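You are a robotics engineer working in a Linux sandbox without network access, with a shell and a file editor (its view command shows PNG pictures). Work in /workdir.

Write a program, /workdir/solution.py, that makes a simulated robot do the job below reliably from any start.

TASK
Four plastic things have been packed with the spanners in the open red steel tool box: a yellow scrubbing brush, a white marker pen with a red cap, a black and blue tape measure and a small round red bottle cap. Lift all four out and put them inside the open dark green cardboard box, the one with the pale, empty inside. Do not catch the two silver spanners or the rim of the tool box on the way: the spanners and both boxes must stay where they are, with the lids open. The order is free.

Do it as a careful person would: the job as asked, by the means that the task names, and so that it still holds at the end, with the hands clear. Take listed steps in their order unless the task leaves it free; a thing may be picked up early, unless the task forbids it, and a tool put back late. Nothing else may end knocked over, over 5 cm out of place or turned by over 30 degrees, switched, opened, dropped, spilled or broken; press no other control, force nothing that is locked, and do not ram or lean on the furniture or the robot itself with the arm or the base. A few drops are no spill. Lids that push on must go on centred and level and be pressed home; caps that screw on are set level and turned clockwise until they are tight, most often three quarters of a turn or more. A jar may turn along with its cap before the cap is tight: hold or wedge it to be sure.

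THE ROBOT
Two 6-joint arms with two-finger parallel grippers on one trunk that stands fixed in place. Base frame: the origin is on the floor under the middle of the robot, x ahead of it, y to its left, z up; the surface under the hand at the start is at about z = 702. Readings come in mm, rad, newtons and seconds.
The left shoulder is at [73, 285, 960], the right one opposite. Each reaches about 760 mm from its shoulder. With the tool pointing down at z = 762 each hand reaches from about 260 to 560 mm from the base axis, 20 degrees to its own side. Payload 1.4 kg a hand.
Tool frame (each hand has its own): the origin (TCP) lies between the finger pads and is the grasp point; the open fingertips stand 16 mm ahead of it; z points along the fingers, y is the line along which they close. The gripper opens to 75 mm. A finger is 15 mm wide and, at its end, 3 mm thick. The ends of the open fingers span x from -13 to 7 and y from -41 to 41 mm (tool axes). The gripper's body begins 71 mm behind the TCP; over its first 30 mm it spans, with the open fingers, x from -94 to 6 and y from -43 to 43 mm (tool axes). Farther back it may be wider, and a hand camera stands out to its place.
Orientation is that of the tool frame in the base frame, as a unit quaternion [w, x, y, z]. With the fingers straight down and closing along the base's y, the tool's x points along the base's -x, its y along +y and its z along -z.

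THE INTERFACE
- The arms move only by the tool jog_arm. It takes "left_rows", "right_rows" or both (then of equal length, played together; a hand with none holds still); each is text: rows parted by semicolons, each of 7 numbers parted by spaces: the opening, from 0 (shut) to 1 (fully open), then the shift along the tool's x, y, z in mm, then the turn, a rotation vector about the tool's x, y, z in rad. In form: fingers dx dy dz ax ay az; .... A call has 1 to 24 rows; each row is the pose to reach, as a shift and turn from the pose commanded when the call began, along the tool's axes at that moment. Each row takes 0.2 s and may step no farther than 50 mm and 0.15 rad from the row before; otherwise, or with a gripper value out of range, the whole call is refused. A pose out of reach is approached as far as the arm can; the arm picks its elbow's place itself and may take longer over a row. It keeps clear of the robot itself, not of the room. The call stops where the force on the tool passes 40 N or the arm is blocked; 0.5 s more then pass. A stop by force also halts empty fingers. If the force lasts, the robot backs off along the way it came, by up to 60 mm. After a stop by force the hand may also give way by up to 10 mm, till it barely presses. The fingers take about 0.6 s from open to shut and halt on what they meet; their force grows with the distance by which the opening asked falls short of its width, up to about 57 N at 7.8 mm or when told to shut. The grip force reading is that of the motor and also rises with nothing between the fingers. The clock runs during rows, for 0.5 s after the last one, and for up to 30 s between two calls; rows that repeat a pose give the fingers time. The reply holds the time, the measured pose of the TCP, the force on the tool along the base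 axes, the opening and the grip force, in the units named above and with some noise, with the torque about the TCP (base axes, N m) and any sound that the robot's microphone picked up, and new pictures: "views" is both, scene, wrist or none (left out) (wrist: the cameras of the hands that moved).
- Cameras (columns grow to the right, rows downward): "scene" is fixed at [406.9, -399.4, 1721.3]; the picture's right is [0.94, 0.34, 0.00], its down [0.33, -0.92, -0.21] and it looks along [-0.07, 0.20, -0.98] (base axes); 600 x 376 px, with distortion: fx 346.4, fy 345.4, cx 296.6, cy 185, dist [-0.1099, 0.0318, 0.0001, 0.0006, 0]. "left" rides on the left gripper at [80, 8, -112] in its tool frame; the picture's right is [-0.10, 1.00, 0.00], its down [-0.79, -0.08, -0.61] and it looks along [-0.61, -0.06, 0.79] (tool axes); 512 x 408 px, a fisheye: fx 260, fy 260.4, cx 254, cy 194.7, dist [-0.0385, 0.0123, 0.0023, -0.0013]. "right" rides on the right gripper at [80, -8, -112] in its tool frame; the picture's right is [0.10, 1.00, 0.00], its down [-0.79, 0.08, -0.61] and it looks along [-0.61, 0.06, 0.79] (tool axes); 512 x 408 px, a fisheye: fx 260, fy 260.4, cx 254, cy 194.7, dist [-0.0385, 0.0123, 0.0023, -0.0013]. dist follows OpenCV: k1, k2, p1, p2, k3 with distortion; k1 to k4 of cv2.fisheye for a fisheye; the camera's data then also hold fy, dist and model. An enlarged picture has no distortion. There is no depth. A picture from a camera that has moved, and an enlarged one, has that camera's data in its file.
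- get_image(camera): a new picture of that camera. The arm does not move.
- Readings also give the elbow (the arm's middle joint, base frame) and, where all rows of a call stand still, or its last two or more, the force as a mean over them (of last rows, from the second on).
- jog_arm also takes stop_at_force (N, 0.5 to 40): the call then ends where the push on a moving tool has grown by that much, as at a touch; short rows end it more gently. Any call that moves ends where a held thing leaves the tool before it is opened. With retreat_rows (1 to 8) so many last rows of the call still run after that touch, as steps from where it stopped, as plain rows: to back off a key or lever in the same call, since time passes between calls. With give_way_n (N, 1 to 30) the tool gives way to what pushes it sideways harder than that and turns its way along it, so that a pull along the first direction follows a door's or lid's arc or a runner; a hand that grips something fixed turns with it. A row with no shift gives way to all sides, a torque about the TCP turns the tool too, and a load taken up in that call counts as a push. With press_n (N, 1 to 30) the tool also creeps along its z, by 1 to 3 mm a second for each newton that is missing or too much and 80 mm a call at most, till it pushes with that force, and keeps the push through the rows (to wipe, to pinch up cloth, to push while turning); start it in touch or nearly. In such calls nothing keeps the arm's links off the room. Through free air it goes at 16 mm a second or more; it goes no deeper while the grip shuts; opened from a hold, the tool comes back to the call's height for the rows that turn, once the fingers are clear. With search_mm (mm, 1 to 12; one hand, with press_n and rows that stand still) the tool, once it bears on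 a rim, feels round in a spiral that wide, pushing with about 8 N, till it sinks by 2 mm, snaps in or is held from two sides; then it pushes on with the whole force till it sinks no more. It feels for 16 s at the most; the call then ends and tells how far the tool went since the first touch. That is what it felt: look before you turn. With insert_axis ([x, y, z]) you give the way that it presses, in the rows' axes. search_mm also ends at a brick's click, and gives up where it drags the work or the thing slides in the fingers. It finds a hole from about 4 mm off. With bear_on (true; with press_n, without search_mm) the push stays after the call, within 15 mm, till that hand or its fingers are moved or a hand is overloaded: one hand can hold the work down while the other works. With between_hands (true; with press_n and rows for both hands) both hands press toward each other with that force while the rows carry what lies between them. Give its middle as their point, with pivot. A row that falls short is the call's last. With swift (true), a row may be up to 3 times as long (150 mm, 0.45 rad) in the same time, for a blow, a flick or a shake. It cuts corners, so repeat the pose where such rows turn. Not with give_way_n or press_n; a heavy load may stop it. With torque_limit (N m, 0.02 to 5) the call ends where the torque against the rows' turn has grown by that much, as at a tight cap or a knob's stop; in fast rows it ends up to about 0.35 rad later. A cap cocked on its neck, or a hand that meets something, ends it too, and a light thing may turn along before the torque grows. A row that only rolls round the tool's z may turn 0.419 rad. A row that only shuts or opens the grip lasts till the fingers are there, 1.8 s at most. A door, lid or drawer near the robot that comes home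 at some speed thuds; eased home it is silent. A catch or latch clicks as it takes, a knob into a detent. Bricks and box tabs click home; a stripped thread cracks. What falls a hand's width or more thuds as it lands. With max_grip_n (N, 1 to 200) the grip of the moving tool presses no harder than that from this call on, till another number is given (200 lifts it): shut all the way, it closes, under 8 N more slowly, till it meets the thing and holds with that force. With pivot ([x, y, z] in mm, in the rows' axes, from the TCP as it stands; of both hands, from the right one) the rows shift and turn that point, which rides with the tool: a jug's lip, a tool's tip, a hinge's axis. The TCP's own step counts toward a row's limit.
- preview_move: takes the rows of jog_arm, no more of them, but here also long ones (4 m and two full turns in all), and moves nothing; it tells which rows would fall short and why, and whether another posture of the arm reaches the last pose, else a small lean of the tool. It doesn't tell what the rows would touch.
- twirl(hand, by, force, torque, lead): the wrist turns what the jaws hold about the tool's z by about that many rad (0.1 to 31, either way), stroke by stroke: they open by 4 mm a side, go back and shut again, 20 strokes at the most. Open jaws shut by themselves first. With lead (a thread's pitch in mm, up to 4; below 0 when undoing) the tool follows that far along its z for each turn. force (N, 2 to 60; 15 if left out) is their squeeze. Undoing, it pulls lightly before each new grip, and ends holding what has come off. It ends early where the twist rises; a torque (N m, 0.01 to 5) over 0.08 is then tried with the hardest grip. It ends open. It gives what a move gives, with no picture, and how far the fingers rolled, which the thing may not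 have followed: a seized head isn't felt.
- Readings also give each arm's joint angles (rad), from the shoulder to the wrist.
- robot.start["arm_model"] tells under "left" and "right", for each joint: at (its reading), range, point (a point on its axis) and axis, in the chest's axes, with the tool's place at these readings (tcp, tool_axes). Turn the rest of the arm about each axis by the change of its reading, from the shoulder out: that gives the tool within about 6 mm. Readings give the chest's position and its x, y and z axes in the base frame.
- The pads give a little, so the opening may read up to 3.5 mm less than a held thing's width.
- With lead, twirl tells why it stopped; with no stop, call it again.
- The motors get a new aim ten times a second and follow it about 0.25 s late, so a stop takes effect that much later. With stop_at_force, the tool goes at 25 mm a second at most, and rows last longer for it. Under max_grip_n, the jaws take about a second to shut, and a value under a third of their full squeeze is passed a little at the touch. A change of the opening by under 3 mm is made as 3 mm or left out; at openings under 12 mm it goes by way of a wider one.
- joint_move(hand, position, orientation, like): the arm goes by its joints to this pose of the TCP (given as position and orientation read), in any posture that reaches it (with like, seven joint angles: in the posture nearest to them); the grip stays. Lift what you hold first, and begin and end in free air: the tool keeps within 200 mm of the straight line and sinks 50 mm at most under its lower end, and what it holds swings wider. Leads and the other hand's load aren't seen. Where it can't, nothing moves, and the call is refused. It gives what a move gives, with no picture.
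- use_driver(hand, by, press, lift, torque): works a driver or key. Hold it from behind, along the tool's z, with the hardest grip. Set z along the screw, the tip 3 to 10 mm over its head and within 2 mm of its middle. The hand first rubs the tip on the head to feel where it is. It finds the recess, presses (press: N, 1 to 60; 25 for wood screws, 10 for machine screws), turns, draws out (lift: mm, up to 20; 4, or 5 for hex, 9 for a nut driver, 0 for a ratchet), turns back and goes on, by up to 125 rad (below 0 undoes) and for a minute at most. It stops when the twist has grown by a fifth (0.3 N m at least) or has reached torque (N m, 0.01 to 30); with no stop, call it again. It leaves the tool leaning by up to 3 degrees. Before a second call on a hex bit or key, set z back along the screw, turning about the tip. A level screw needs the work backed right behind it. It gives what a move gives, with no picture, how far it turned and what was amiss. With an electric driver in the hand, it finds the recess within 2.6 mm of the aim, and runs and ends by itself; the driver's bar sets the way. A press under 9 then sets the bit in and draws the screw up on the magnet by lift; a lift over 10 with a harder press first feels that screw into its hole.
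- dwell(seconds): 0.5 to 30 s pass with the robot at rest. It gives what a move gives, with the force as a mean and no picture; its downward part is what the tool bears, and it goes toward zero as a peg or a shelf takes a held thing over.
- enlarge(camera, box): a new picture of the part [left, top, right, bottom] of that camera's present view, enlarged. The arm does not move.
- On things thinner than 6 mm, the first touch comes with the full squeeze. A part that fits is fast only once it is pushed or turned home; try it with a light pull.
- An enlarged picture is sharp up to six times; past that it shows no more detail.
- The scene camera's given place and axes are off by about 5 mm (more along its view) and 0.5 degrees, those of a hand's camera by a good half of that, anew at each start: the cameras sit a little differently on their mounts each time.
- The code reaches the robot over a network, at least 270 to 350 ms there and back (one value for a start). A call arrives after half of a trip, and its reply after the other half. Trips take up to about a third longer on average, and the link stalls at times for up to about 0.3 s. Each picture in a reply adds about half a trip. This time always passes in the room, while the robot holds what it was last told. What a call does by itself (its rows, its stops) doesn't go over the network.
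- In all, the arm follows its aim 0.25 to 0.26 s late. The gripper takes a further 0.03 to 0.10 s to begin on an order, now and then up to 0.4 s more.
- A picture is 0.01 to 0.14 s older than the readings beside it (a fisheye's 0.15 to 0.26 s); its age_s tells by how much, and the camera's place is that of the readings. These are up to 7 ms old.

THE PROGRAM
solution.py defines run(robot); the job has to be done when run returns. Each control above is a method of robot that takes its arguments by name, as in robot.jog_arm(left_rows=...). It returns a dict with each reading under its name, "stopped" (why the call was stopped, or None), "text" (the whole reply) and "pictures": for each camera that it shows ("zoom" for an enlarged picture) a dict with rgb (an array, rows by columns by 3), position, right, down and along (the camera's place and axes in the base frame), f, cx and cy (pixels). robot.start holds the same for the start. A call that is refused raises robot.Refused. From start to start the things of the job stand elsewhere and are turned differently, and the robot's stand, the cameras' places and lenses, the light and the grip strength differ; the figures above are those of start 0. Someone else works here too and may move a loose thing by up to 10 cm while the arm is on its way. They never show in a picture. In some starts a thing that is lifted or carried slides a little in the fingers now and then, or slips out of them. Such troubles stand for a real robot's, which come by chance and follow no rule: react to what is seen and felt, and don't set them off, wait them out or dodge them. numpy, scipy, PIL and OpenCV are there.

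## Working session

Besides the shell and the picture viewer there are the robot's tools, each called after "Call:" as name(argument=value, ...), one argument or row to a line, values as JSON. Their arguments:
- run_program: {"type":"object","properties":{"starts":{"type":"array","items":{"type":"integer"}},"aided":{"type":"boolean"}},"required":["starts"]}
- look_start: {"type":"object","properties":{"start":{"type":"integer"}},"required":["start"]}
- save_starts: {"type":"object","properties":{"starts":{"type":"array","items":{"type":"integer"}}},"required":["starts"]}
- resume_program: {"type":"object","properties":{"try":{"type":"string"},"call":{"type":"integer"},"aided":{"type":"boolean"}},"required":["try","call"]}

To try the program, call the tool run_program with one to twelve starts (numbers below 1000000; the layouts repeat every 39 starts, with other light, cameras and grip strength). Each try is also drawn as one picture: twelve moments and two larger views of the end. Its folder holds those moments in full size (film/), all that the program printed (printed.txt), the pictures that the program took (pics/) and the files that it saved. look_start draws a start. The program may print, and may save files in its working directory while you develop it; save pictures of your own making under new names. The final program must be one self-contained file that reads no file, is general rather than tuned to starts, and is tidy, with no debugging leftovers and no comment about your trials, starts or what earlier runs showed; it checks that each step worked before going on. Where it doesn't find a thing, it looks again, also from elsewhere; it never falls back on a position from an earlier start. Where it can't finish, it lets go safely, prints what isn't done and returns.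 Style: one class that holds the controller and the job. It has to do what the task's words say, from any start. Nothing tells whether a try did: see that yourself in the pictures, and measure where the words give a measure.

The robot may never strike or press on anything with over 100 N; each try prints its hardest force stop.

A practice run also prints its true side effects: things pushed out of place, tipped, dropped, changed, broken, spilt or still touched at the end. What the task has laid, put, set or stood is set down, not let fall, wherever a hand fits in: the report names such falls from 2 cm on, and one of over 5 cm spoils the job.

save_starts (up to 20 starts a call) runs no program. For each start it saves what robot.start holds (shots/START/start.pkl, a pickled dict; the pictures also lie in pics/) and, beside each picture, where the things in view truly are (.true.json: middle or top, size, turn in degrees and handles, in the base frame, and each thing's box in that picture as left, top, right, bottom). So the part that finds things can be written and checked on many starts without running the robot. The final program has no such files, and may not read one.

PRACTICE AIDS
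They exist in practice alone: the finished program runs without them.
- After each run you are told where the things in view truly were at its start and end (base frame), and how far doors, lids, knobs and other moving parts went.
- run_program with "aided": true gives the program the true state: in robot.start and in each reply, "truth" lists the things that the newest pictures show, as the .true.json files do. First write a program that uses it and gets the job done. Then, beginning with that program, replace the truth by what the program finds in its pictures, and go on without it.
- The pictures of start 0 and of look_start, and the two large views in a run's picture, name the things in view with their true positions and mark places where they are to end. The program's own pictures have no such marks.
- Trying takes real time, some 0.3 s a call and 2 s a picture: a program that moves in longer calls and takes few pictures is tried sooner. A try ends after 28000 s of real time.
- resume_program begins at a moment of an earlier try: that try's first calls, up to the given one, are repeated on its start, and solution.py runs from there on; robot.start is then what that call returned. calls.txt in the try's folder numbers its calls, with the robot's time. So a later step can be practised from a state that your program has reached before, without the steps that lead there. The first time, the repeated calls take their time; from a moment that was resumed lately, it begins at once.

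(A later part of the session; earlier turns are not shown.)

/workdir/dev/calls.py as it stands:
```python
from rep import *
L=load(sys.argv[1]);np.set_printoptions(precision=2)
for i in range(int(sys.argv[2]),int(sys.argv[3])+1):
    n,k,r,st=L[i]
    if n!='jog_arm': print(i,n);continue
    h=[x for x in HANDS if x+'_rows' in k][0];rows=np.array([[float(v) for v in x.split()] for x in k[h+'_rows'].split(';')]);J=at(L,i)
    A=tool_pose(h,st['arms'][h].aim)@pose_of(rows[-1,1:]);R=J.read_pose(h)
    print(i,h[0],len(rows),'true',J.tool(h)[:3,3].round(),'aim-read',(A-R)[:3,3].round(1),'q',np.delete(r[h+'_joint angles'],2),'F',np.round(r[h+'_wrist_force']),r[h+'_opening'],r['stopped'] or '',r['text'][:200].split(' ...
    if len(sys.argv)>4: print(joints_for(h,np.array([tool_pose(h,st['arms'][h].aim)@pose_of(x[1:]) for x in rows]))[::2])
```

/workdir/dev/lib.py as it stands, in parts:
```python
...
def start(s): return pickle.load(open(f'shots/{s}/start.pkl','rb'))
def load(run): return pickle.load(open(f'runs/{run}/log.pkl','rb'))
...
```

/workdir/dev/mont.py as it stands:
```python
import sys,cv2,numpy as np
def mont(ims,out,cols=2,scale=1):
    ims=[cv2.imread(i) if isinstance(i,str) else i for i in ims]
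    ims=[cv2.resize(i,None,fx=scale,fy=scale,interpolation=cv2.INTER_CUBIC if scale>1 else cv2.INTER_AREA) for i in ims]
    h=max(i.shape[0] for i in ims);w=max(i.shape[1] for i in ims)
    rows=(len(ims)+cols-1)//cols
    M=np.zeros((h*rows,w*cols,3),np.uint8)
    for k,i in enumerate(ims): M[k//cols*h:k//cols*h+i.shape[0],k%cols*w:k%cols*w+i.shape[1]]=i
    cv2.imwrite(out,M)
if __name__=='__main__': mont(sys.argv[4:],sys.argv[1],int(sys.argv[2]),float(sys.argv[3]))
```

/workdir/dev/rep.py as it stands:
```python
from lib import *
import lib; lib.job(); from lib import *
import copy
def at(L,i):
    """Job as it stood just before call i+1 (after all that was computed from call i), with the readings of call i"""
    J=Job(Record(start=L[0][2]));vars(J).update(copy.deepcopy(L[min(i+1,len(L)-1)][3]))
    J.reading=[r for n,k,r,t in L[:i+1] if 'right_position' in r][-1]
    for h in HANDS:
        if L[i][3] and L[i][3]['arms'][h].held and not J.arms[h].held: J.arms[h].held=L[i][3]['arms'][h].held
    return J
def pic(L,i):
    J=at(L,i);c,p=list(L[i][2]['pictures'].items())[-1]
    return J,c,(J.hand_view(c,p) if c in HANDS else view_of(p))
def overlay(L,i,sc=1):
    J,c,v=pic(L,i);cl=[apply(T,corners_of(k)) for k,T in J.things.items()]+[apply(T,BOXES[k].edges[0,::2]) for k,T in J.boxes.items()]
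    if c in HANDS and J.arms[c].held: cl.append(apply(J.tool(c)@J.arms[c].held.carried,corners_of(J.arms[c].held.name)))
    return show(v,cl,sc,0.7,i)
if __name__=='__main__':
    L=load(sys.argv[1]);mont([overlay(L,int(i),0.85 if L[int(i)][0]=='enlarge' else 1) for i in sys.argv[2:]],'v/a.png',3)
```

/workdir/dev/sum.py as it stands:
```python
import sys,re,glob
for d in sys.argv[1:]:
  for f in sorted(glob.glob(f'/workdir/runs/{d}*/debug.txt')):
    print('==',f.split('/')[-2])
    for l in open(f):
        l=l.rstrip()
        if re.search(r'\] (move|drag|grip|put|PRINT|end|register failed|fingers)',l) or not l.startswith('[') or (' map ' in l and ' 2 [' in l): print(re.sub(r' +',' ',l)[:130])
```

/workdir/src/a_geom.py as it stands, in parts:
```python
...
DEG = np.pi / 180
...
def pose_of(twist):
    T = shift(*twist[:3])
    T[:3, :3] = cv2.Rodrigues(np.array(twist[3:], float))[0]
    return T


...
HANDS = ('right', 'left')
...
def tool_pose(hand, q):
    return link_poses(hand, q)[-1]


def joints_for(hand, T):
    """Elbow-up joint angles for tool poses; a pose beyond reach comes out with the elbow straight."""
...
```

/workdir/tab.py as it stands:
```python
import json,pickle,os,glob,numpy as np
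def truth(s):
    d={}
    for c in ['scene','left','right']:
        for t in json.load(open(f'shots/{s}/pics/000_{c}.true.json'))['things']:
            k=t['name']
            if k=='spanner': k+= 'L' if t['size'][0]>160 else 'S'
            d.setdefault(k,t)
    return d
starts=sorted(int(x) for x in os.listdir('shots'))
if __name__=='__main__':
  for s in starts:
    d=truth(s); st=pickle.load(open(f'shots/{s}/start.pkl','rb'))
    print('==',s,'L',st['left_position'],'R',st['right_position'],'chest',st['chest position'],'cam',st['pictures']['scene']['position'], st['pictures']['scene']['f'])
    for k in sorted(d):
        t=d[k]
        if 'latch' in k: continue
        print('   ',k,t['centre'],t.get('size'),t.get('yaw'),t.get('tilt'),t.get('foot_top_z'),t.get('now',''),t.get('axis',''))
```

Call:
run_program(
  starts=[41,47,55,67,68,44],
)

```text
start 41: the program ran to its end; ended at 224 s after 78 calls; force stops 0; side effects: none; picture: runs/010_start41/film.png
truly, at the start (base frame, mm): scrubbing brush middle [612.0, 3.0, 747.0], turned -90.0 degrees; green brake pad box middle [380.0, -330.0, 737.0], turned 1.0 degrees; marker pen middle [492.0, 0.0, 714.0], turned -90.0 degrees; tape measure middle [381.0, 40.0, 738.0], turned -90.0 degrees; lid middle [382.0, -50.0, 716.0], turned -90.0 degrees; spanner middle [557.0, 37.0, 709.0], turned -90.0 degrees; spanner middle [442.0, 10.0, 708.0], turned -90.0 degrees; green brake pad box lid middle [377.0, -169.0, 840.0], turned to 150.0 degrees (shut 0.0, open 150.0); tool box lid middle [502.0, 186.0, 896.0], turned to 100.0 degrees (shut 0.0, open 100.0); left tool box latch middle [362.0, -109.0, 764.0], turned to 0.0 degrees (shut 0.0, open 60.0); fuel bottle cap middle [600.0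, -300.0, 886.0], turned -90.0 degrees; red tool box middle [502.0, 20.0, 740.0], turned 0.0 degrees; fuel bottle middle [600.0, -300.0, 797.0], turned -90.0 degrees; right tool box latch middle [642.0, -109.0, 764.0], turned to 0.0 degrees (shut 0.0, open 60.0); funnel middle [620.0, -440.0, 752.0], turned -90.0 degrees
truly, at the end (base frame, mm): scrubbing brush middle [369.0, -303.0, 747.0], turned -1.0 degrees; green brake pad box middle [381.0, -333.0, 737.0], turned 2.0 degrees; marker pen middle [355.0, -342.0, 714.0], turned -179.0 degrees; tape measure middle [454.0, -358.0, 738.0], turned -91.0 degrees; lid middle [362.0, -379.0, 716.0], turned -37.0 degrees; spanner middle [557.0, 37.0, 709.0], turned -90.0 degrees; spanner middle [442.0, 10.0, 708.0], turned -90.0 degrees
truly, parts that move: green brake pad box lid turns from 0 (shut) to 150 (open) degrees: 150 at the start, 150 to 150 on the way, 150 at the end; tool box lid turns from 0 (shut) to 100 (open) degrees: 100 at the start, 100 to 100 on the way, 100 at the end; left tool box latch turns from 0 (shut) to 60 (open) degrees: 0 at the start, 0 to 0 on the way, 0 at the end; right tool box latch turns from 0 (shut) to 60 (open) degrees: 0 at the start, 0 to 0 on the way, 0 at the end; parts scale tare button slides from 0 (shut) to 2 (open) mm: -0 at the start, -0 to -0 on the way, -0 at the end
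All four things are in the green box.

start 47: the program ran to its end; ended at 231 s after 80 calls; force stops 0; side effects: none; picture: runs/010_start47/film.png
truly, at the start (base frame, mm): scrubbing brush middle [697.0, 53.0, 747.0], turned -90.0 degrees; green brake pad box middle [427.0, -223.0, 737.0], turned -112.0 degrees; marker pen middle [577.0, 50.0, 714.0], turned -90.0 degrees; tape measure middle [466.0, 90.0, 738.0], turned -90.0 degrees; lid middle [467.0, 0.0, 716.0], turned -90.0 degrees; spanner middle [642.0, 87.0, 709.0], turned -90.0 degrees; spanner middle [527.0, 60.0, 708.0], turned -90.0 degrees; left tool box latch middle [447.0, -59.0, 764.0], turned to 0.0 degrees (shut 0.0, open 60.0); tool box lid middle [587.0, 236.0, 896.0], turned to 100.0 degrees (shut 0.0, open 100.0); green brake pad box lid middle [576.0, -286.0, 840.0], turned to 150.0 degrees (shut 0.0, open 150.0); red tool box middle [587.0, 70.0, 740.0], turned 0.0 degrees; fuel bottle cap middle [700.0, -250.0, 886.0], turned -90.0 degrees
truly, at the end (base frame, mm): scrubbing brush middle [450.0, -248.0, 753.0], turned -113.0 degrees; green brake pad box middle [427.0, -223.0, 737.0], turned -112.0 degrees; marker pen middle [409.0, -231.0, 713.0], turned -112.0 degrees; tape measure middle [374.0, -254.0, 738.0], turned -112.0 degrees; lid middle [407.0, -160.0, 716.0], turned 165.0 degrees; spanner middle [642.0, 87.0, 709.0], turned -90.0 degrees; spanner middle [527.0, 60.0, 708.0], turned -90.0 degrees
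truly, parts that move: left tool box latch turns from 0 (shut) to 60 (open) degrees: 0 at the start, 0 to 0 on the way, 0 at the end; tool box lid turns from 0 (shut) to 100 (open) degrees: 100 at the start, 100 to 100 on the way, 100 at the end; green brake pad box lid turns from 0 (shut) to 150 (open) degrees: 150 at the start, 150 to 150 on the way, 150 at the end; right tool box latch turns from 0 (shut) to 60 (open) degrees: 0 at the start, 0 to 0 on the way, 0 at the end; parts scale tare button slides from 0 (shut) to 2 (open) mm: -0 at the start, -0 to -0 on the way, -0 at the end
All four things are in the green box.

start 55: the program ran to its end; ended at 127 s after 24 calls; force stops 0; side effects: green box was pushed out of place; fuel bottle was pushed out of place; fuel bottle is still touched; picture: runs/010_start55/film.png
truly, at the start (base frame, mm): scrubbing brush middle [671.0, 3.0, 747.0], turned -90.0 degrees; green brake pad box middle [401.0, -233.0, 737.0], turned -2.0 degrees; marker pen middle [551.0, 0.0, 714.0], turned -90.0 degrees; tape measure middle [440.0, 40.0, 738.0], turned -90.0 degrees; lid middle [441.0, -50.0, 716.0], turned -90.0 degrees; spanner middle [616.0, 37.0, 709.0], turned -90.0 degrees; spanner middle [501.0, 10.0, 708.0], turned -90.0 degrees; green brake pad box lid middle [409.0, -72.0, 840.0], turned to 150.0 degrees (shut 0.0, open 150.0); tool box lid middle [561.0, 186.0, 896.0], turned to 100.0 degrees (shut 0.0, open 100.0); fuel bottle cap middle [650.0, -300.0, 886.0], turned -90.0 degrees; red tool box middle [561.0, 20.0, 740.0], turned 0.0 degrees; fuel bottle middle [650.0, -300.0, 797.0], turned -90.0 degrees
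truly, at the end (base frame, mm): scrubbing brush middle [671.0, 3.0, 747.0], turned -90.0 degrees; green brake pad box middle [298.0, -307.0, 737.0], turned -27.0 degrees; marker pen middle [549.0, -1.0, 714.0], turned -89.0 degrees; tape measure middle [440.0, 40.0, 738.0], turned -90.0 degrees; lid middle [441.0, -50.0, 716.0], turned -90.0 degrees; spanner middle [616.0, 37.0, 709.0], turned -90.0 degrees; spanner middle [501.0, 10.0, 708.0], turned -90.0 degrees; left tool box latch middle [421.0, -109.0, 764.0], turned to 0.0 degrees (shut 0.0, open 60.0); right tool box latch middle [701.0, -109.0, 764.0], turned to 0.0 degrees (shut 0.0, open 60.0); green brake pad box lid middle [372.0, -165.0, 841.0], turned to 149.6 degrees (shut 0.0, open 150.0); red tool box middle [561.0, 20.0, 740.0], turned 0.0 degrees; fuel bottle middle [645.0, -382.0, 802.0], turned -87.0 degrees; funnel middle [670.0, -442.0, 752.0], turned -90.0 degrees; fuel bottle cap middle [642.0, -406.0, 888.0], turned -87.0 degrees; index card middle [850.0, -100.0, 703.0], turned -84.0 degrees; parts scale tare button middle [844.0, -345.0, 721.0], slid to -0.0 (shut 0.0, open 2.0)
truly, parts that move: green brake pad box lid turns from 0 (shut) to 150 (open) degrees: 150 at the start, 124.1 to 150 on the way, 149.6 at the end; tool box lid turns from 0 (shut) to 100 (open) degrees: 100 at the start, 100 to 100 on the way, 100 at the end; crimper anvil slides from 0 (shut) to 11 (open) mm: -0 at the start, -0 to -0 on the way, -0 at the end; right tool box latch turns from 0 (shut) to 60 (open) degrees: 0 at the start, 0 to 0 on the way, 0 at the end; parts scale tare button slides from 0 (shut) to 2 (open) mm: -0 at the start, -0 to -0 on the way, -0 at the end; left tool box latch turns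 from 0 (shut) to 60 (open) degrees: 0 at the start, 0 to 0 on the way, 0 at the end
Trouble: the right hand does not get to the marker pen
Trouble: the right arm was stopped: stopped in row 22 (right hand): the arm was blocked; the commanded pose is now the measured one
Trouble: the right arm was stopped: stopped in row 2 (right hand): the arm was blocked (hand on something outside); the commanded pose is now the measured one
Trouble: the right arm was stopped: stopped in row 1 (right hand): the arm was blocked (forearm on something outside); the commanded pose is now the measured one
Trouble: the right arm was stopped: stopped in row 1 (right hand): the arm was blocked (forearm on something outside); the commanded pose is now the measured one
Trouble: the right arm was stopped: stopped in row 1 (right hand): the arm was blocked (forearm on something outside); the commanded pose is now the measured one
Not in the green box: marker pen, tape measure, bottle cap, brush

start 67: the program ran to its end; ended at 421 s after 132 calls; force stops 0; side effects: none; picture: runs/010_start67/film.png
truly, at the start (base frame, mm): scrubbing brush middle [592.0, 3.0, 747.0], turned -90.0 degrees; green brake pad box middle [294.0, -215.0, 737.0], turned -12.0 degrees; marker pen middle [472.0, 0.0, 714.0], turned -90.0 degrees; tape measure middle [361.0, 40.0, 738.0], turned -90.0 degrees; lid middle [362.0, -50.0, 716.0], turned -90.0 degrees; spanner middle [537.0, 37.0, 709.0], turned -90.0 degrees; spanner middle [422.0, 10.0, 708.0], turned -90.0 degrees; green brake pad box lid middle [330.0, -58.0, 840.0], turned to 150.0 degrees (shut 0.0, open 150.0); tool box lid middle [482.0, 186.0, 896.0], turned to 100.0 degrees (shut 0.0, open 100.0); fuel bottle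 cap middle [600.0, -300.0, 886.0], turned -90.0 degrees; red tool box middle [482.0, 20.0, 740.0], turned 0.0 degrees; fuel bottle middle [600.0, -300.0, 797.0], turned -90.0 degrees; right tool box latch middle [622.0, -109.0, 764.0], turned to 0.0 degrees (shut 0.0, open 60.0); spark plugs carton middle [565.0, 275.0, 729.0], turned -99.0 degrees; funnel middle [620.0, -440.0, 752.0], turned -90.0 degrees
truly, at the end (base frame, mm): scrubbing brush middle [300.0, -179.0, 747.0], turned -14.0 degrees; green brake pad box middle [294.0, -215.0, 737.0], turned -12.0 degrees; marker pen middle [262.0, -212.0, 713.0], turned 166.0 degrees; tape measure middle [365.0, -253.0, 738.0], turned -108.0 degrees; lid middle [287.0, -256.0, 716.0], turned 17.0 degrees; spanner middle [537.0, 37.0, 709.0], turned -90.0 degrees; spanner middle [422.0, 10.0, 708.0], turned -90.0 degrees
truly, parts that move: green brake pad box lid turns from 0 (shut) to 150 (open) degrees: 150 at the start, 150 to 150 on the way, 150 at the end; tool box lid turns from 0 (shut) to 100 (open) degrees: 100 at the start, 100 to 100 on the way, 100 at the end; right tool box latch turns from 0 (shut) to 60 (open) degrees: 0 at the start, 0 to 0 on the way, 0 at the end; crimper anvil slides from 0 (shut) to 11 (open) mm: -0 at the start, -0 to -0 on the way, -0 at the end; left tool box latch turns from 0 (shut) to 60 (open) degrees: 0 at the start, 0 to 0 on the way, 0 at the end
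Trouble: the marker pen is not where it was
All four things are in the green box.

start 68: the program ran to its end; ended at 287 s after 96 calls; force stops 0; side effects: none; picture: runs/010_start68/film.png
truly, at the start (base frame, mm): scrubbing brush middle [535.0, 186.0, 747.0], turned -45.0 degrees; green brake pad box middle [585.0, -128.0, 737.0], turned 173.0 degrees; marker pen middle [453.0, 99.0, 714.0], turned -45.0 degrees; tape measure middle [346.0, 49.0, 738.0], turned -45.0 degrees; lid middle [410.0, -14.0, 716.0], turned -45.0 degrees; spanner middle [472.0, 171.0, 709.0], turned -45.0 degrees; spanner middle [410.0, 71.0, 708.0], turned -45.0 degrees; tool box lid middle [328.0, 238.0, 896.0], turned to 100.0 degrees (shut 0.0, open 100.0); red tool box middle [445.0, 120.0, 740.0], turned 45.0 degrees; left tool box latch middle [438.0, -70.0, 764.0], turned to 0.0 degrees (shut 0.0, open 60.0); right tool box latch middle [636.0, 128.0, 764.0], turned to 0.0 degrees (shut 0.0, open 60.0); spark plugs carton middle [311.0, 488.0, 729.0], turned -54.0 degrees; green brake pad box lid middle [564.0, -288.0, 840.0], turned to 150.0 degrees (shut 0.0, open 150.0); fuel bottle cap middle [742.0, 106.0, 886.0], turned -45.0 degrees; fuel bottle middle [742.0, 106.0, 797.0], turned -45.0 degrees
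truly, at the end (base frame, mm): scrubbing brush middle [593.0, -98.0, 747.0], turned -8.0 degrees; green brake pad box middle [585.0, -130.0, 737.0], turned 173.0 degrees; marker pen middle [451.0, 173.0, 719.0], turned -50.0 degrees; tape measure middle [515.0, -149.0, 738.0], turned -99.0 degrees; lid middle [570.0, -151.0, 716.0], turned 162.0 degrees; spanner middle [472.0, 171.0, 709.0], turned -45.0 degrees; spanner middle [410.0, 71.0, 708.0], turned -45.0 degrees; tool box lid middle [328.0, 238.0, 896.0], turned to 100.0 degrees (shut 0.0, open 100.0); spark plugs carton middle [311.0, 488.0, 729.0], turned -54.0 degrees
truly, parts that move: tool box lid turns from 0 (shut) to 100 (open) degrees: 100 at the start, 100 to 100 on the way, 100 at the end; left tool box latch turns from 0 (shut) to 60 (open) degrees: 0 at the start, 0 to 0 on the way, 0 at the end; right tool box latch turns from 0 (shut) to 60 (open) degrees: 0 at the start, 0 to 0 on the way, 0 at the end; green brake pad box lid turns from 0 (shut) to 150 (open) degrees: 150 at the start, 150 to 150 on the way, 150 at the end
Trouble: the marker pen is not where it was
Trouble: the right arm was stopped: stopped in row 9 (right hand): the held thing left the tool; the commanded pose is now the measured one
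Not in the green box: marker pen

start 44: the program ran to its end; ended at 276 s after 99 calls; force stops 0; side effects: none; picture: runs/010_start44/film.png
truly, at the start (base frame, mm): scrubbing brush middle [651.0, -47.0, 747.0], turned -90.0 degrees; green brake pad box middle [420.0, -379.0, 737.0], turned 153.0 degrees; marker pen middle [531.0, -50.0, 714.0], turned -90.0 degrees; tape measure middle [420.0, -10.0, 738.0], turned -90.0 degrees; lid middle [421.0, -100.0, 716.0], turned -90.0 degrees; spanner middle [596.0, -13.0, 709.0], turned -90.0 degrees; spanner middle [481.0, -40.0, 708.0], turned -90.0 degrees; left tool box latch middle [401.0, -159.0, 764.0], turned to 0.0 degrees (shut 0.0, open 60.0); tool box lid middle [541.0, 136.0, 896.0], turned to 100.0 degrees (shut 0.0, open 100.0); green brake pad box lid middle [346.0, -522.0, 840.0], turned to 150.0 degrees (shut 0.0, open 150.0); red tool box middle [541.0, -30.0, 740.0], turned 0.0 degrees; fuel bottle cap middle [700.0, -350.0, 886.0], turned -90.0 degrees; right tool box latch middle [681.0, -159.0, 764.0], turned to 0.0 degrees (shut 0.0, open 60.0); fuel bottle middle [700.0, -350.0, 797.0], turned -90.0 degrees
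truly, at the end (base frame, mm): scrubbing brush middle [407.0, -411.0, 747.0], turned 154.0 degrees; green brake pad box middle [420.0, -379.0, 737.0], turned 153.0 degrees; marker pen middle [395.0, -357.0, 714.0], turned 152.0 degrees; tape measure middle [384.0, -322.0, 738.0], turned 152.0 degrees; lid middle [487.0, -360.0, 716.0], turned 58.0 degrees; spanner middle [596.0, -13.0, 709.0], turned -90.0 degrees; spanner middle [481.0, -40.0, 708.0], turned -90.0 degrees; green brake pad box lid middle [346.0, -523.0, 840.0], turned to 150.0 degrees (shut 0.0, open 150.0)
truly, parts that move: left tool box latch turns from 0 (shut) to 60 (open) degrees: 0 at the start, 0 to 0 on the way, 0 at the end; tool box lid turns from 0 (shut) to 100 (open) degrees: 100 at the start, 100 to 100 on the way, 100 at the end; green brake pad box lid turns from 0 (shut) to 150 (open) degrees: 150 at the start, 150 to 150 on the way, 150 at the end; right tool box latch turns from 0 (shut) to 60 (open) degrees: 0 at the start, 0 to 0 on the way, 0 at the end; parts scale tare button slides from 0 (shut) to 2 (open) mm: -0 at the start, -0 to -0 on the way, -0 at the end
Trouble: the bottle cap is not where it was
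All four things are in the green box.
```

```bash
cd /workdir; python dev/sum.py 010
```

```text
== 010_start41
[5 12s] move marker pen right 4.91 8.85 width 16.5 to [ 354.1 -340.4 714.2]
[6 12s] fingers [-2.1 -3. 2.8] 0.91
[11 49s] register failed 2.5 9 7
[14 55s] grip marker pen 15.8 [ 0.3 -0.8 -0.4]
[19 69s] put marker pen [ 4.7 -0.9 0.1] [-1.6, 0.4, 9.1] 15.5
[25 78s] move tape measure right 2.0 13.38 width 32 to [ 458.1 -359.2 705. ]
[32 104s] grip tape measure 31.8 [1.2 1. 1. ]
[36 115s] put tape measure [0.2 3.3 1.9] [-3.7, 1.1, 3.9] 31.8
[43 127s] move bottle cap right 5.75 12.95 width 40 to [ 357.8 -386. 716. ]
[48 150s] grip bottle cap 40.5 [ 0. -0.9 0.4]
[53 163s] put bottle cap [16.2 1.5 10.4] [-1.4, 3.6, 14.9] 38.5
[60 174s] move brush right 4.75 12.86 width 26 to [ 380.6 -305.4 705. ]
[67 200s] grip brush 25.8 [-1. -2.1 1.3]
[72 214s] put brush [-1.6 1.9 4.4] [-2.4, -1.0, 4.7] 25.5
[78 222s] PRINT All four things are in the green box.
[78 222s] end real 310 cpu 59
== 010_start44
[6 14s] move marker pen right 3.83 7.49 width 16.5 to [ 386.2 -363. 714.2]
[7 14s] fingers [ 4.1 -1.5 -1.1] 0.97
[14 49s] grip marker pen 15.8 [-1.2 0.4 0.1]
[18 60s] put marker pen [ 2.5 -0.6 0.4] [-0.5, -1.2, 5.0] 15.8
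[24 69s] move tape measure right 1.22 12.65 width 32 to [ 370.2 -324.7 705. ]
[29 90s] grip tape measure 31.7 [ 0.4 0.4 -0.4]
[33 102s] put tape measure [ 2.8 -1.5 -0.7] [0.7, 0.2, 3.9] 31.7
[39 112s] move bottle cap right 4.87 11.58 width 40 to [ 422.8 -436.6 716. ]
[46 136s] grip bottle cap 38.9 [ 1.2 0.5 -0.8]
[50 147s] put bottle cap [ 0.4 -1.5 1. ] [-0.9, -1.2, 3.5] 38.9
[57 158s] move bottle cap right 19.53 32.99 width 40 to [ 492.9 -405.9 716. ]
[60 174s] PRINT Trouble: the bottle cap is not where it was
[64 180s] move bottle cap right 9.08 28.12 width 40 to [ 478.5 -362. 716. ]
[69 202s] grip bottle cap 38.9 [-1.4 1. 0.1]
[74 217s] put bottle cap [ 0.5 -2.2 0.5] [-1.5, -2.2, 4.4] 38.9
[81 227s] move brush right 2.85 11.01 width 26 to [ 402.3 -420.8 705. ]
[87 250s] grip brush 25.7 [ 0.5 -1.4 -0.9]
[93 266s] put brush [-0.2 0.3 -4.4] [0.1, 0.1, 1.3] 25.7
[99 274s] PRINT All four things are in the green box.
[99 274s] end real 400 cpu 74
== 010_start47
[5 12s] move marker pen right 9.31 11.83 width 16.5 to [ 416.7 -227.1 714.2]
[6 12s] fingers [ 0.8 3.1 -3. ] 0.93
[13 48s] grip marker pen 15.6 [ 0.8 -0.3 -0.1]
[17 59s] put marker pen [-0.1 -0.5 -0.8] [-0.7, -0.8, 4.9] 15.6
[24 71s] move tape measure right 4.53 12.37 width 32 to [ 378.9 -246.8 705. ]
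[31 96s] grip tape measure 32.3 [-0. -0.1 -0.8]
[35 107s] put tape measure [-1.4 -0.1 -2.6] [-2.4, 1.0, 2.9] 32.1
[42 119s] move bottle cap right 6.97 19.97 width 40 to [ 402.4 -150.5 716. ]
[49 146s] grip bottle cap 38.9 [-0.6 0.5 -0.4]
[53 158s] put bottle cap [ 3. -1.2 1.3] [-2.8, -1.5, 6.1] 38.9
[59 168s] move brush left 9.0 18.72 width 26 to [ 461.7 -234.5 705. ]
[60 168s] fingers [-0.1 -1.6 0.6] 0.91
[68 200s] grip brush 22.9 [ 4.5 -6.3 3.8]
[73 214s] put brush [ 4.5 -5. 8. ] [1.4, -2.6, 0.1] 22.9
[80 228s] PRINT All four things are in the green box.
[80 228s] end real 315 cpu 57
== 010_start55
[6 13s] fingers [ 2.4 0.2 -8.4] 0.9
[9 37s] move marker pen right 11.59 13.37 width 16.5 to [ 380.5 -248.6 714.2]
[10 37s] fingers [-3.6 1.6 -0.5] 0.9
[19 81s] PRINT Trouble: the right hand does not get to the marker pen
[20 91s] PRINT Trouble: the right arm was stopped: stopped in row 22 (right hand): the arm was blocked; the commanded pose is now 
[21 93s] PRINT Trouble: the right arm was stopped: stopped in row 2 (right hand): the arm was blocked (hand on something outside);
[22 99s] PRINT Trouble: the right arm was stopped: stopped in row 1 (right hand): the arm was blocked (forearm on something outsid
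[23 115s] PRINT Trouble: the right arm was stopped: stopped in row 1 (right hand): the arm was blocked (forearm on something outsi
[24 126s] PRINT Trouble: the right arm was stopped: stopped in row 1 (right hand): the arm was blocked (forearm on something outsi
[24 126s] PRINT Not in the green box: marker pen, tape measure, bottle cap, brush
[24 126s] end real 180 cpu 41
== 010_start67
[6 13s] fingers [-2.1 1.5 -0.4] 0.92
[9 41s] move marker pen right 10.98 16.5 width 16.5 to [ 277.2 -204.5 714.2]
[10 41s] fingers [ 2.9 -1.3 -1.5] 0.95
[19 85s] grip marker pen 15.9 [-1.8 -0.9 -0.5]
[24 100s] put marker pen [ 3.5 -0.5 -0.6] [0.1, -1.7, 4.7] 15.5
[30 112s] move tape measure left 13.54 27.41 width 68 to [ 269.5 -174.9 705. ]
[37 139s] grip tape measure 71.8 [0.7 1.6 0.4]
[42 153s] put tape measure [2.8 0.9 0.1] [-2.9, 8.1, 0.1] 71.8
[49 170s] drag bottle cap left 3.68 2.39 [-15.6 88.6] [44.3 11.1]
[61 216s] move bottle cap right 6.62 11.98 width 40 to [ 281.6 -262.7 716. ]
[65 238s] register failed 2.5 15 13
[68 245s] grip bottle cap 40.7 [ 0.3 1.3 -1. ]
[73 258s] put bottle cap [ 1.1 -1.1 0.5] [-1.1, 0.2, 11.5] 40.7
[80 269s] move tape measure right 10.8 23.61 width 32 to [ 354.7 -261.4 705. ]
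[85 289s] grip tape measure 32.2 [ 0.1 -1.9 0.8]
[89 300s] put tape measure [-0.6 0.3 -3.5] [-0.4, 0.4, 1.2] 32.2
[96 312s] move marker pen right 9.83 23.33 width 16.5 to [ 275.7 -224.2 714.2]
[98 330s] PRINT Trouble: the marker pen is not where it was
[102 337s] move marker pen right 13.0 26.11 width 16.5 to [ 259.8 -221.5 714.2]
[107 354s] grip marker pen 17.0 [ 1.6 -0.3 -1.3]
[110 361s] put marker pen [4.1 2. 3.7] [-2.6, -0.5, 8.2] 17.0
[116 370s] move brush right 4.86 14.25 width 26 to [ 295. -183.4 705. ]
[122 398s] grip brush 25.9 [-1. -0.1 0.5]
[126 410s] put brush [ 2. 0.2 -0.3] [-0.9, -0.6, 3.7] 25.9
[132 419s] PRINT All four things are in the green box.
[132 419s] end real 542 cpu 115
== 010_start68
[5 13s] move marker pen right 5.72 16.08 width 16.5 to [ 558. -159.6 714.2]
[6 13s] fingers [-1.8 1. -0.4] 0.94
[11 45s] PRINT Trouble: the marker pen is not where it was
[16 56s] move marker pen right 14.92 22.81 width 16.5 to [ 627.4 -148.4 714.2]
[23 86s] grip marker pen 15.8 [-1. -0.8 0.5]
[24 89s] PRINT Trouble: the right arm was stopped: stopped in row 9 (right hand): the held thing left the tool; the commanded pose
[29 98s] move tape measure right 1.26 13.26 width 32 to [ 525.1 -142.3 705. ]
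[35 128s] grip tape measure 31.7 [ 0.3 -0.2 -1.2]
[39 138s] put tape measure [ 2.5 2.4 -2.6] [-0.5, 0.8, -0.9] 31.7
[46 151s] move bottle cap right 7.54 27.2 width 40 to [ 577.3 -145.9 716. ]
[53 180s] grip bottle cap 38.9 [-1.3 0.2 -0. ]
[58 194s] put bottle cap [ 0.2 -0.3 -3.4] [1.8, 0.4, 2.1] 38.9
[65 206s] move brush right 10.4 16.55 width 26 to [594.5 -88.8 705. ]
[73 236s] grip brush 22.4 [ 0.4 -1.1 0.4]
[77 247s] put brush [2.3 0.4 0.2] [0.7, -0.4, 1.1] 22.4
[96 259s] PRINT Not in the green box: marker pen
[96 259s] end real 400 cpu 92
```

```bash
cd /workdir; cat runs/010_start55/debug.txt | cut -c1-150 | head -50; python dev/calls.py 010_start55 10 24
```

```text
[4 13s] map card 1 [ 397.4 -242.4] -1.39 0.93
[5 13s] map steel 1 [555.8  11.8] 0.68 0.99
[5 13s] found brush steel [666.5  -4.1 705. ] -89.09 1.0
[5 13s] found tape measure steel [434.2  30.2 705. ] -88.0 1.0
[5 13s] found marker pen steel [546.7  -7.6 714.2] -89.46 1.0
[5 13s] found long spanner steel [610.6  31.5 705. ] -89.36 1.0
[5 13s] found short spanner steel [494.4   3.9 705. ] -90.54 1.0
[6 13s] fingers [ 2.4  0.2 -8.4] 0.9
[8 34s] register 484 [-4.7  1.6  2.3]
[9 37s] register 472 [ 1.   1.3 -1.5]
[9 37s] found bottle cap steel [434.5 -59.  716. ] -10.12 1.0
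[9 37s] pack [('mark', 13.4), ('bott', 11.2), ('brus', 16.6), ('tape', 16.2)] 62.15
[9 37s] move marker pen right 11.59 13.37 width 16.5 to [ 380.5 -248.6  714.2]
[10 37s] fingers [-3.6  1.6 -0.5] 0.9
[13 56s] register 444 [-9.6 -3.8 10.1]
[16 73s] register 325 [ 7.9 -0.2 11.1]
[16 73s] recheck brush 0.42 0.99 0.94 [ 1.4 10.4]
[16 73s] recheck tape measure 0.81 0.33 0.39 [ 5.  -0.4]
[16 73s] recheck marker pen 0.72 0.73 0.73 [0.4 0.3]
[17 76s] register 124 [ -6.9  -8.4 -16.4]
[17 76s] recheck marker pen 0.76 0.52 0.53 [ 0.  -0.6]
[19 81s] PRINT Trouble: the right hand does not get to the marker pen
[19 81s] 
[20 91s] PRINT Trouble: the right arm was stopped: stopped in row 22 (right hand): the arm was blocked; the commanded pose is now the measured one
[20 91s] 
[21 93s] PRINT Trouble: the right arm was stopped: stopped in row 2 (right hand): the arm was blocked (hand on something outside); the commanded pose 
[21 93s] 
[22 99s] PRINT Trouble: the right arm was stopped: stopped in row 1 (right hand): the arm was blocked (forearm on something outside); the commanded po
[22 99s] 
[23 115s] PRINT Trouble: the right arm was stopped: stopped in row 1 (right hand): the arm was blocked (forearm on something outside); the commanded p
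[23 115s] 
[24 126s] PRINT Trouble: the right arm was stopped: stopped in row 1 (right hand): the arm was blocked (forearm on something outside); the commanded p
[24 126s] 
[24 126s] PRINT Not in the green box: marker pen, tape measure, bottle cap, brush
[24 126s] end real 180 cpu 41
10 get_image
11 l 14 true [ 400.  405. 1089.] aim-read [-4.6 -2.6  1.8] q [-0.21 -0.08  1.6   0.93  1.62 -0.65] F [5. 1. 4.] 75.0  
12 l 14 true [ 137.  497. 1070.] aim-read [-0.8 -1.9  0.9] q [-1.21 -0.34  1.77  1.27  1.56 -0.02] F [2. 3. 2.] 75.0  
13 r 22 true [415.  -3. 959.] aim-read [-1.2 -1.  -7.8] q [0.64 0.48 1.39 0.93 1.68 1.49] F [ 0. -0.  2.] 75.0  
14 r 1 true [415.  -3. 959.] aim-read [-1.3 -1.  -7.3] q [0.64 0.48 1.39 0.93 1.68 1.49] F [-0. -1.  1.] 41.0  
15 r 14 true [544.  18. 945.] aim-read [ 2.2  1.  -2.7] q [ 0.53  0.83  0.96  0.66  1.31 -0.34] F [-12.  -6.  -3.] 41.0  
16 r 14 true [578.  70. 791.] aim-read [-1.5  1.8 -3.1] q [ 0.58  1.49  0.3   0.88  1.19 -1.27] F [ 4.  3. -2.] 41.0  
17 r 7 true [531.  51. 730.] aim-read [-4.5 -3.7 -9.9] q [ 0.62  1.54  0.29  1.    1.25 -1.16] F [-1. -1.  1.] 41.0  
18 r 6 true [536.  36. 730.] aim-read [ -0.4 -12.6  -7.7] q [ 0.62  1.55  0.26  1.04  1.34 -1.14] F [2. 2. 1.] 40.9  
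19 r 5 true [534.  29. 729.] aim-read [ 2.2 -8.6 -7.5] q [ 0.62  1.54  0.29  1.05  1.36 -1.16] F [-3. -1.  2.] 41.0  
20 r 22 true [ 630. -172.  957.] aim-read [-10.9 -10.7  13. ] q [ 0.16  1.23  0.07  1.37  1.05 -1.09] F [8. 1. 4.] 41.0 stopped in row 22 (right hand): the arm was blocked; the commanded pose is now the measured one 
21 r 24 true [ 588. -182.  876.] aim-read [-456.  -282.4  196.3] q [ 0.15  1.25  0.29  1.44  1.04 -1.08] F [-13.  -3.  -1.] 41.0 stopped in row 2 (right hand): the arm was blocked (hand on something outside); the commanded pose is now the measured one 
22 r 23 true [ 528. -196.  728.] aim-read [-399.1 -273.3  340.1] q [ 0.01  1.57  0.41  1.41  0.61 -1.09] F [-116.    6.   27.] 40.9 stopped in row 1 (right hand): the arm was blocked (forearm on something outside); the commanded pose is now the measured one 
23 r 17 true [ 529. -198.  729.] aim-read [ -14.  -186.8  157.1] q [-0.03  1.61  0.39  1.41  0.47 -1.1 ] F [-94.  10.  29.] 40.9 stopped in row 1 (right hand): the arm was blocked (forearm on something outside); the commanded pose is now the measured one 
24 r 16 true [ 529. -199.  729.] aim-read [ -31.6 -179.8  159.6] q [-0.03  1.61  0.39  1.41  0.47 -1.1 ] F [-90.  11.  29.] 40.9 stopped in row 1 (right hand): the arm was blocked (forearm on something outside); the commanded pose is now the measured one 
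```

View /workdir/runs/010_start55/film.png

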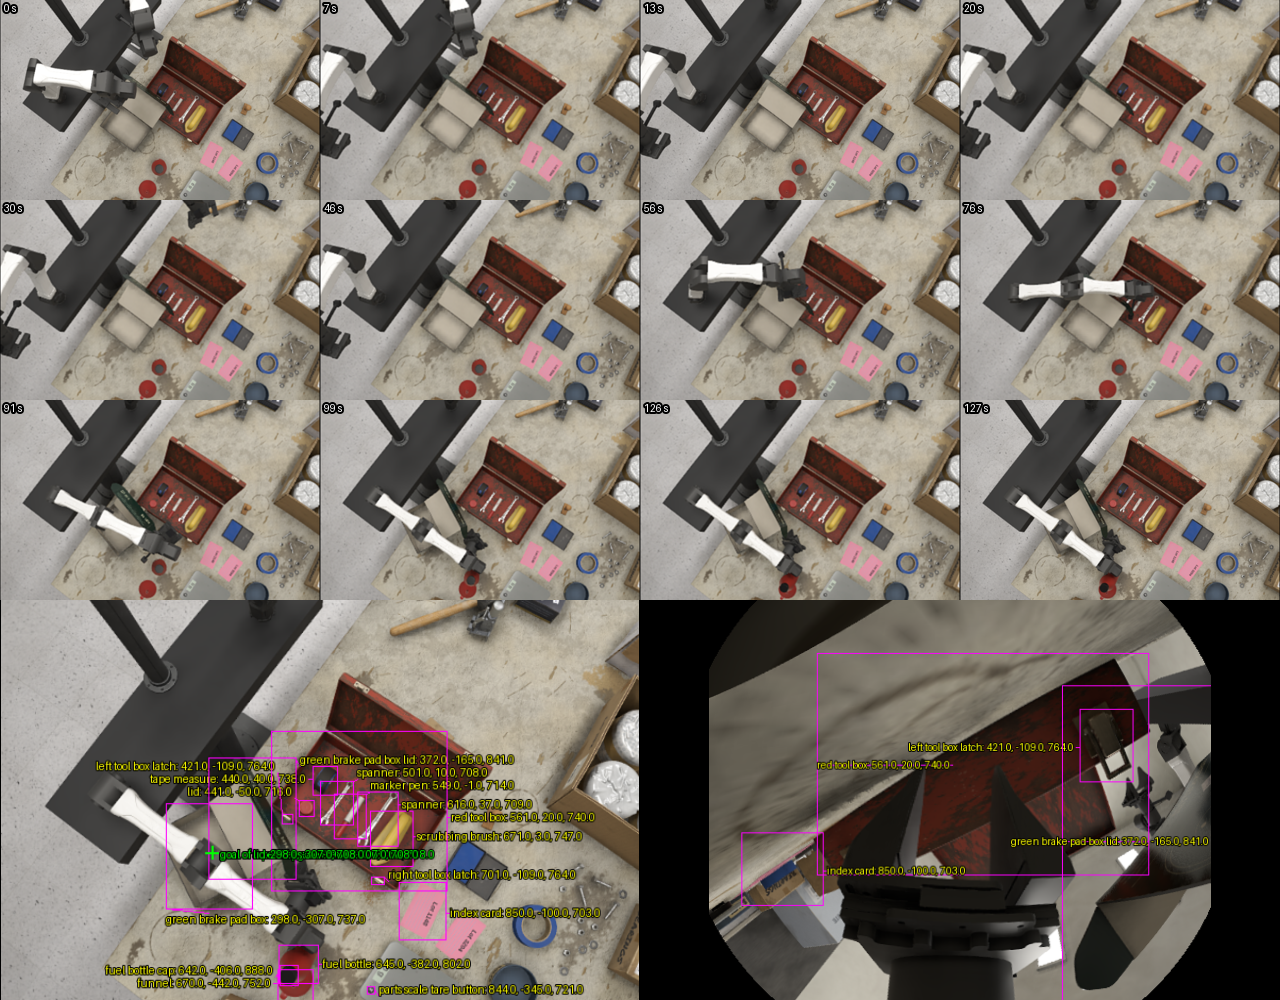

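```bash
cd /workdir; cat > dev/t_elb.py <<'E'
from rep import *
np.set_printoptions(precision=2)
for d in sorted(glob.glob('runs/'+sys.argv[1]+'*/log.pkl')):
    run=d.split('/')[1];L=load(run);out=[]
    for i,(n,k,r,st) in enumerate(L):
        if n=='jog_arm':
            h=[x for x in HANDS if x+'_rows' in k][0];q=np.delete(r[h+'_joint angles'],2)
            rows=np.array([[float(v) for v in x.split()] for x in k[h+'_rows'].split(';')])
            A=joints_for(h,np.array([tool_pose(h,st['arms'][h].aim)@pose_of(x[1:]) for x in rows]))
            if A[:,2].min()<0.62: out.append(f'{i}{h[0]}:{A[:,2].min():.2f}/{q[2]:.2f}')
    J=at(L,len(L)-1)
    print(run,' '.join(out),[ (J.arms[h].error/np.r_[[DEG]*6,1,1,1]).round(1).tolist() for h in HANDS if J.arms[h].seen_at is not None])
E
python dev/t_elb.py 009;python dev/t_elb.py 010; python - <<'E'
import sys; sys.path.insert(0,'dev')
from lib import *
print({k:[j['range'] for j in v['joints']] if 'joints' in v else v for k,v in start(0)['arm_model'].items() if k=='right'})
E
```

```text
009_start103  [[-0.4, 0.5, -0.2, 4.0, -1.7, 0.7, 13.0, -1.0, 1.5], [-0.1, 0.1, -0.2, 1.9, -0.3, 0.7, 1.6, 4.5, 0.5]]
009_start18  [[0.5, 1.1, -2.0, 5.0, 0.2, -3.8, 14.2, -9.7, -0.9], [-0.7, 0.0, 0.2, 2.4, 0.9, 1.5, 8.3, -4.9, 0.9]]
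009_start41 165r:0.61/0.65 166r:0.59/0.62 167r:0.59/0.57 169r:0.59/1.57 210r:0.60/0.61 211r:0.61/0.62 212r:0.62/0.63 214r:0.62/0.62 [[-0.7, 1.2, -1.4, -0.2, -0.4, -1.7, -4.3, -2.5, 2.6], [0.3, -0.6, -0.1, -1.3, 0.2, -0.7, -1.0, -2.6, -0.5]]
010_start41  [[1.2, 0.6, -0.3, -1.0, -0.3, -0.3, 10.1, -10.9, 6.8]]
010_start44 86r:0.60/0.58 87r:0.60/0.60 88r:0.58/1.45 [[-0.4, 0.8, -0.6, 0.9, -1.0, 2.3, -1.4, -5.5, 2.1]]
010_start47 65l:0.24/0.32 66l:0.25/0.32 67l:0.26/0.34 68l:0.28/0.34 69l:0.29/0.92 [[-0.6, 0.2, -0.2, 0.2, -0.5, 1.4, 0.5, 6.3, 4.0], [0.2, 0.3, -0.2, -1.9, 3.1, -4.1, -7.9, 2.5, -1.3]]
010_start55 16r:0.24/0.30 17r:0.25/0.29 18r:0.29/0.26 19r:0.30/0.29 20r:0.26/0.07 21r:0.57/0.29 22r:0.52/0.41 23r:0.42/0.39 24r:0.52/0.39 [[1.5, -0.4, 1.7, -5.0, -1.2, 0.3, -3.4, -30.9, 4.7], [-0.3, -0.2, -0.2, 3.1, 0.2, -0.0, 1.4, -6.3, 2.6]]
010_start67  [[1.0, 1.3, -1.6, 2.7, 0.9, -5.6, 5.4, -7.1, 2.3], [1.2, -0.0, 0.3, 0.4, 4.3, -4.7, 2.8, -7.1, 3.9]]
010_start68  [[-0.9, -0.6, 0.9, 3.3, -0.5, -1.5, 17.5, 9.5, -1.5]]
{'right': {'at': [0.03752, -0.08133, 0.0, 1.8675, 1.35263, 1.56416, 0.037], 'range': [[-2.58309, 3.01942], [-1.53589, 2.05949], [0.0, 0.0], [0.03491, 3.05433], [-1.53589, 1.53589], [0.03491, 3.10669], [-2.05949, 2.05949]], 'point': [[60.0, -300.0, -40.9], [80.0, -299.2, 0.0], [80.0, -299.2, 0.0], [58.6, -300.0, 263.1], [310.5, -290.6, 269.4], [350.2, -289.1, 195.5], [310.8, -290.4, 160.1]], 'axis': [[0.0, 0.0, 1.0], [-0.0375, 0.9993, 0.0], [0.0, 0.0, 0.0], [-0.0375, 0.9993, 0.0], [-0.0375, 0.9993, 0.0], [-0.9993, -0.0375, -0.0028], [0.0026, 0.0068, -1.0]], 'slides': [False, False, False, False, False, False, False], 'tcp': [267.2, -289.5, 29.0], 'tool_axes': [[-1.0, -0.0006, -0.0026], [-0.0006, 1.0, 0.0068], [0.0026, 0.0068, -1.0]]}}
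```

```bash
cd /workdir; grep -n "^\[\(1[0-6]\|2[0-9]\) " runs/010_start68/debug.txt | cut -d: -f2- | cut -c1-130; python dev/rep.py 010_start68 5 11 16 29 46 96
```

```text
[10 42s] register 469 [1.4 0.9 0.7]
[10 42s] recheck brush 1.0 0.95 0.96 [-0.8  8.1]
[10 42s] recheck tape measure 1.0 0.63 0.71 [-2.5  1.4]
[10 42s] recheck marker pen 0.99 0.75 0.76 [0.3 0. ]
[10 42s] recheck bottle cap 1.0 0.73 0.76 [0.1 0.4]
[11 45s] register 344 [2.4 0.1 0. ]
[11 45s] recheck brush 0.93 0.91 0.91 [-0.2  1.2]
[11 45s] recheck tape measure 0.8 0.53 0.67 [-4.7  3.7]
[11 45s] recheck marker pen 0.78 -0.99 -0.99 [-13.2   6.9]
[11 45s] PRINT Trouble: the marker pen is not where it was
[11 45s] 
[15 56s] map card 0 [ 596.6 -124.5] 172.91 0.94
[16 56s] map steel 0 [460.1 125.9] 44.94 1.0
[16 56s] recheck brush 1.01 0.85 0.85 [-0.   0.1]
[16 56s] recheck tape measure 0.99 0.8 0.81 [-0.2 -0.6]
[16 56s] recheck marker pen 1.0 -0.98 -0.71 [ 5.4 16.1]
[16 56s] recheck bottle cap 1.0 0.77 0.79 [ 0.4 -0. ]
[16 56s] recheck long spanner 1.0 0.84 0.84 [-1.1 -0.3]
[16 56s] recheck short spanner 0.98 0.88 0.87 [-0.2  0.4]
[16 56s] found marker pen steel [439.  168.7 714.2] -42.17 1.0
[16 56s] pack [('bott', 15.4), ('mark', 22.8), ('brus', 20.3), ('tape', 10.2)] 194.81
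[16 56s] move marker pen right 14.92 22.81 width 16.5 to [ 627.4 -148.4  714.2]
[20 80s] register 206 [ 1.2 -0.1  0.3]
[20 80s] recheck marker pen 0.79 0.56 0.58 [ 0.8 -0.7]
[23 86s] grip marker pen 15.8 [-1.  -0.8  0.5]
[24 89s] PRINT Trouble: the right arm was stopped: stopped in row 9 (right hand): the held thing left the tool; the commanded pose
[24 89s] 
[28 98s] map card 0 [ 596.6 -124.6] 172.92 0.95
[29 98s] map steel 0 [460.  125.9] 44.95 1.0
[29 98s] recheck brush 1.01 0.86 0.85 [-0. -0.]
[29 98s] recheck tape measure 0.99 0.81 0.81 [-0.3 -0.6]
[29 98s] recheck bottle cap 1.0 0.75 0.77 [-0.1  0.4]
[29 98s] recheck long spanner 1.0 0.82 0.84 [ 1.  -2.6]
[29 98s] recheck short spanner 0.98 0.88 0.86 [-0.2  0.5]
[29 98s] found marker pen steel [463.6 179.9 714.2] -50.53 1.0
[29 98s] pack [('bott', 12.4), ('brus', 15.1), ('mark', 7.6), ('tape', 13.3)] 183.07
[29 98s] move tape measure right 1.26 13.26 width 32 to [ 525.1 -142.3  705. ]
```

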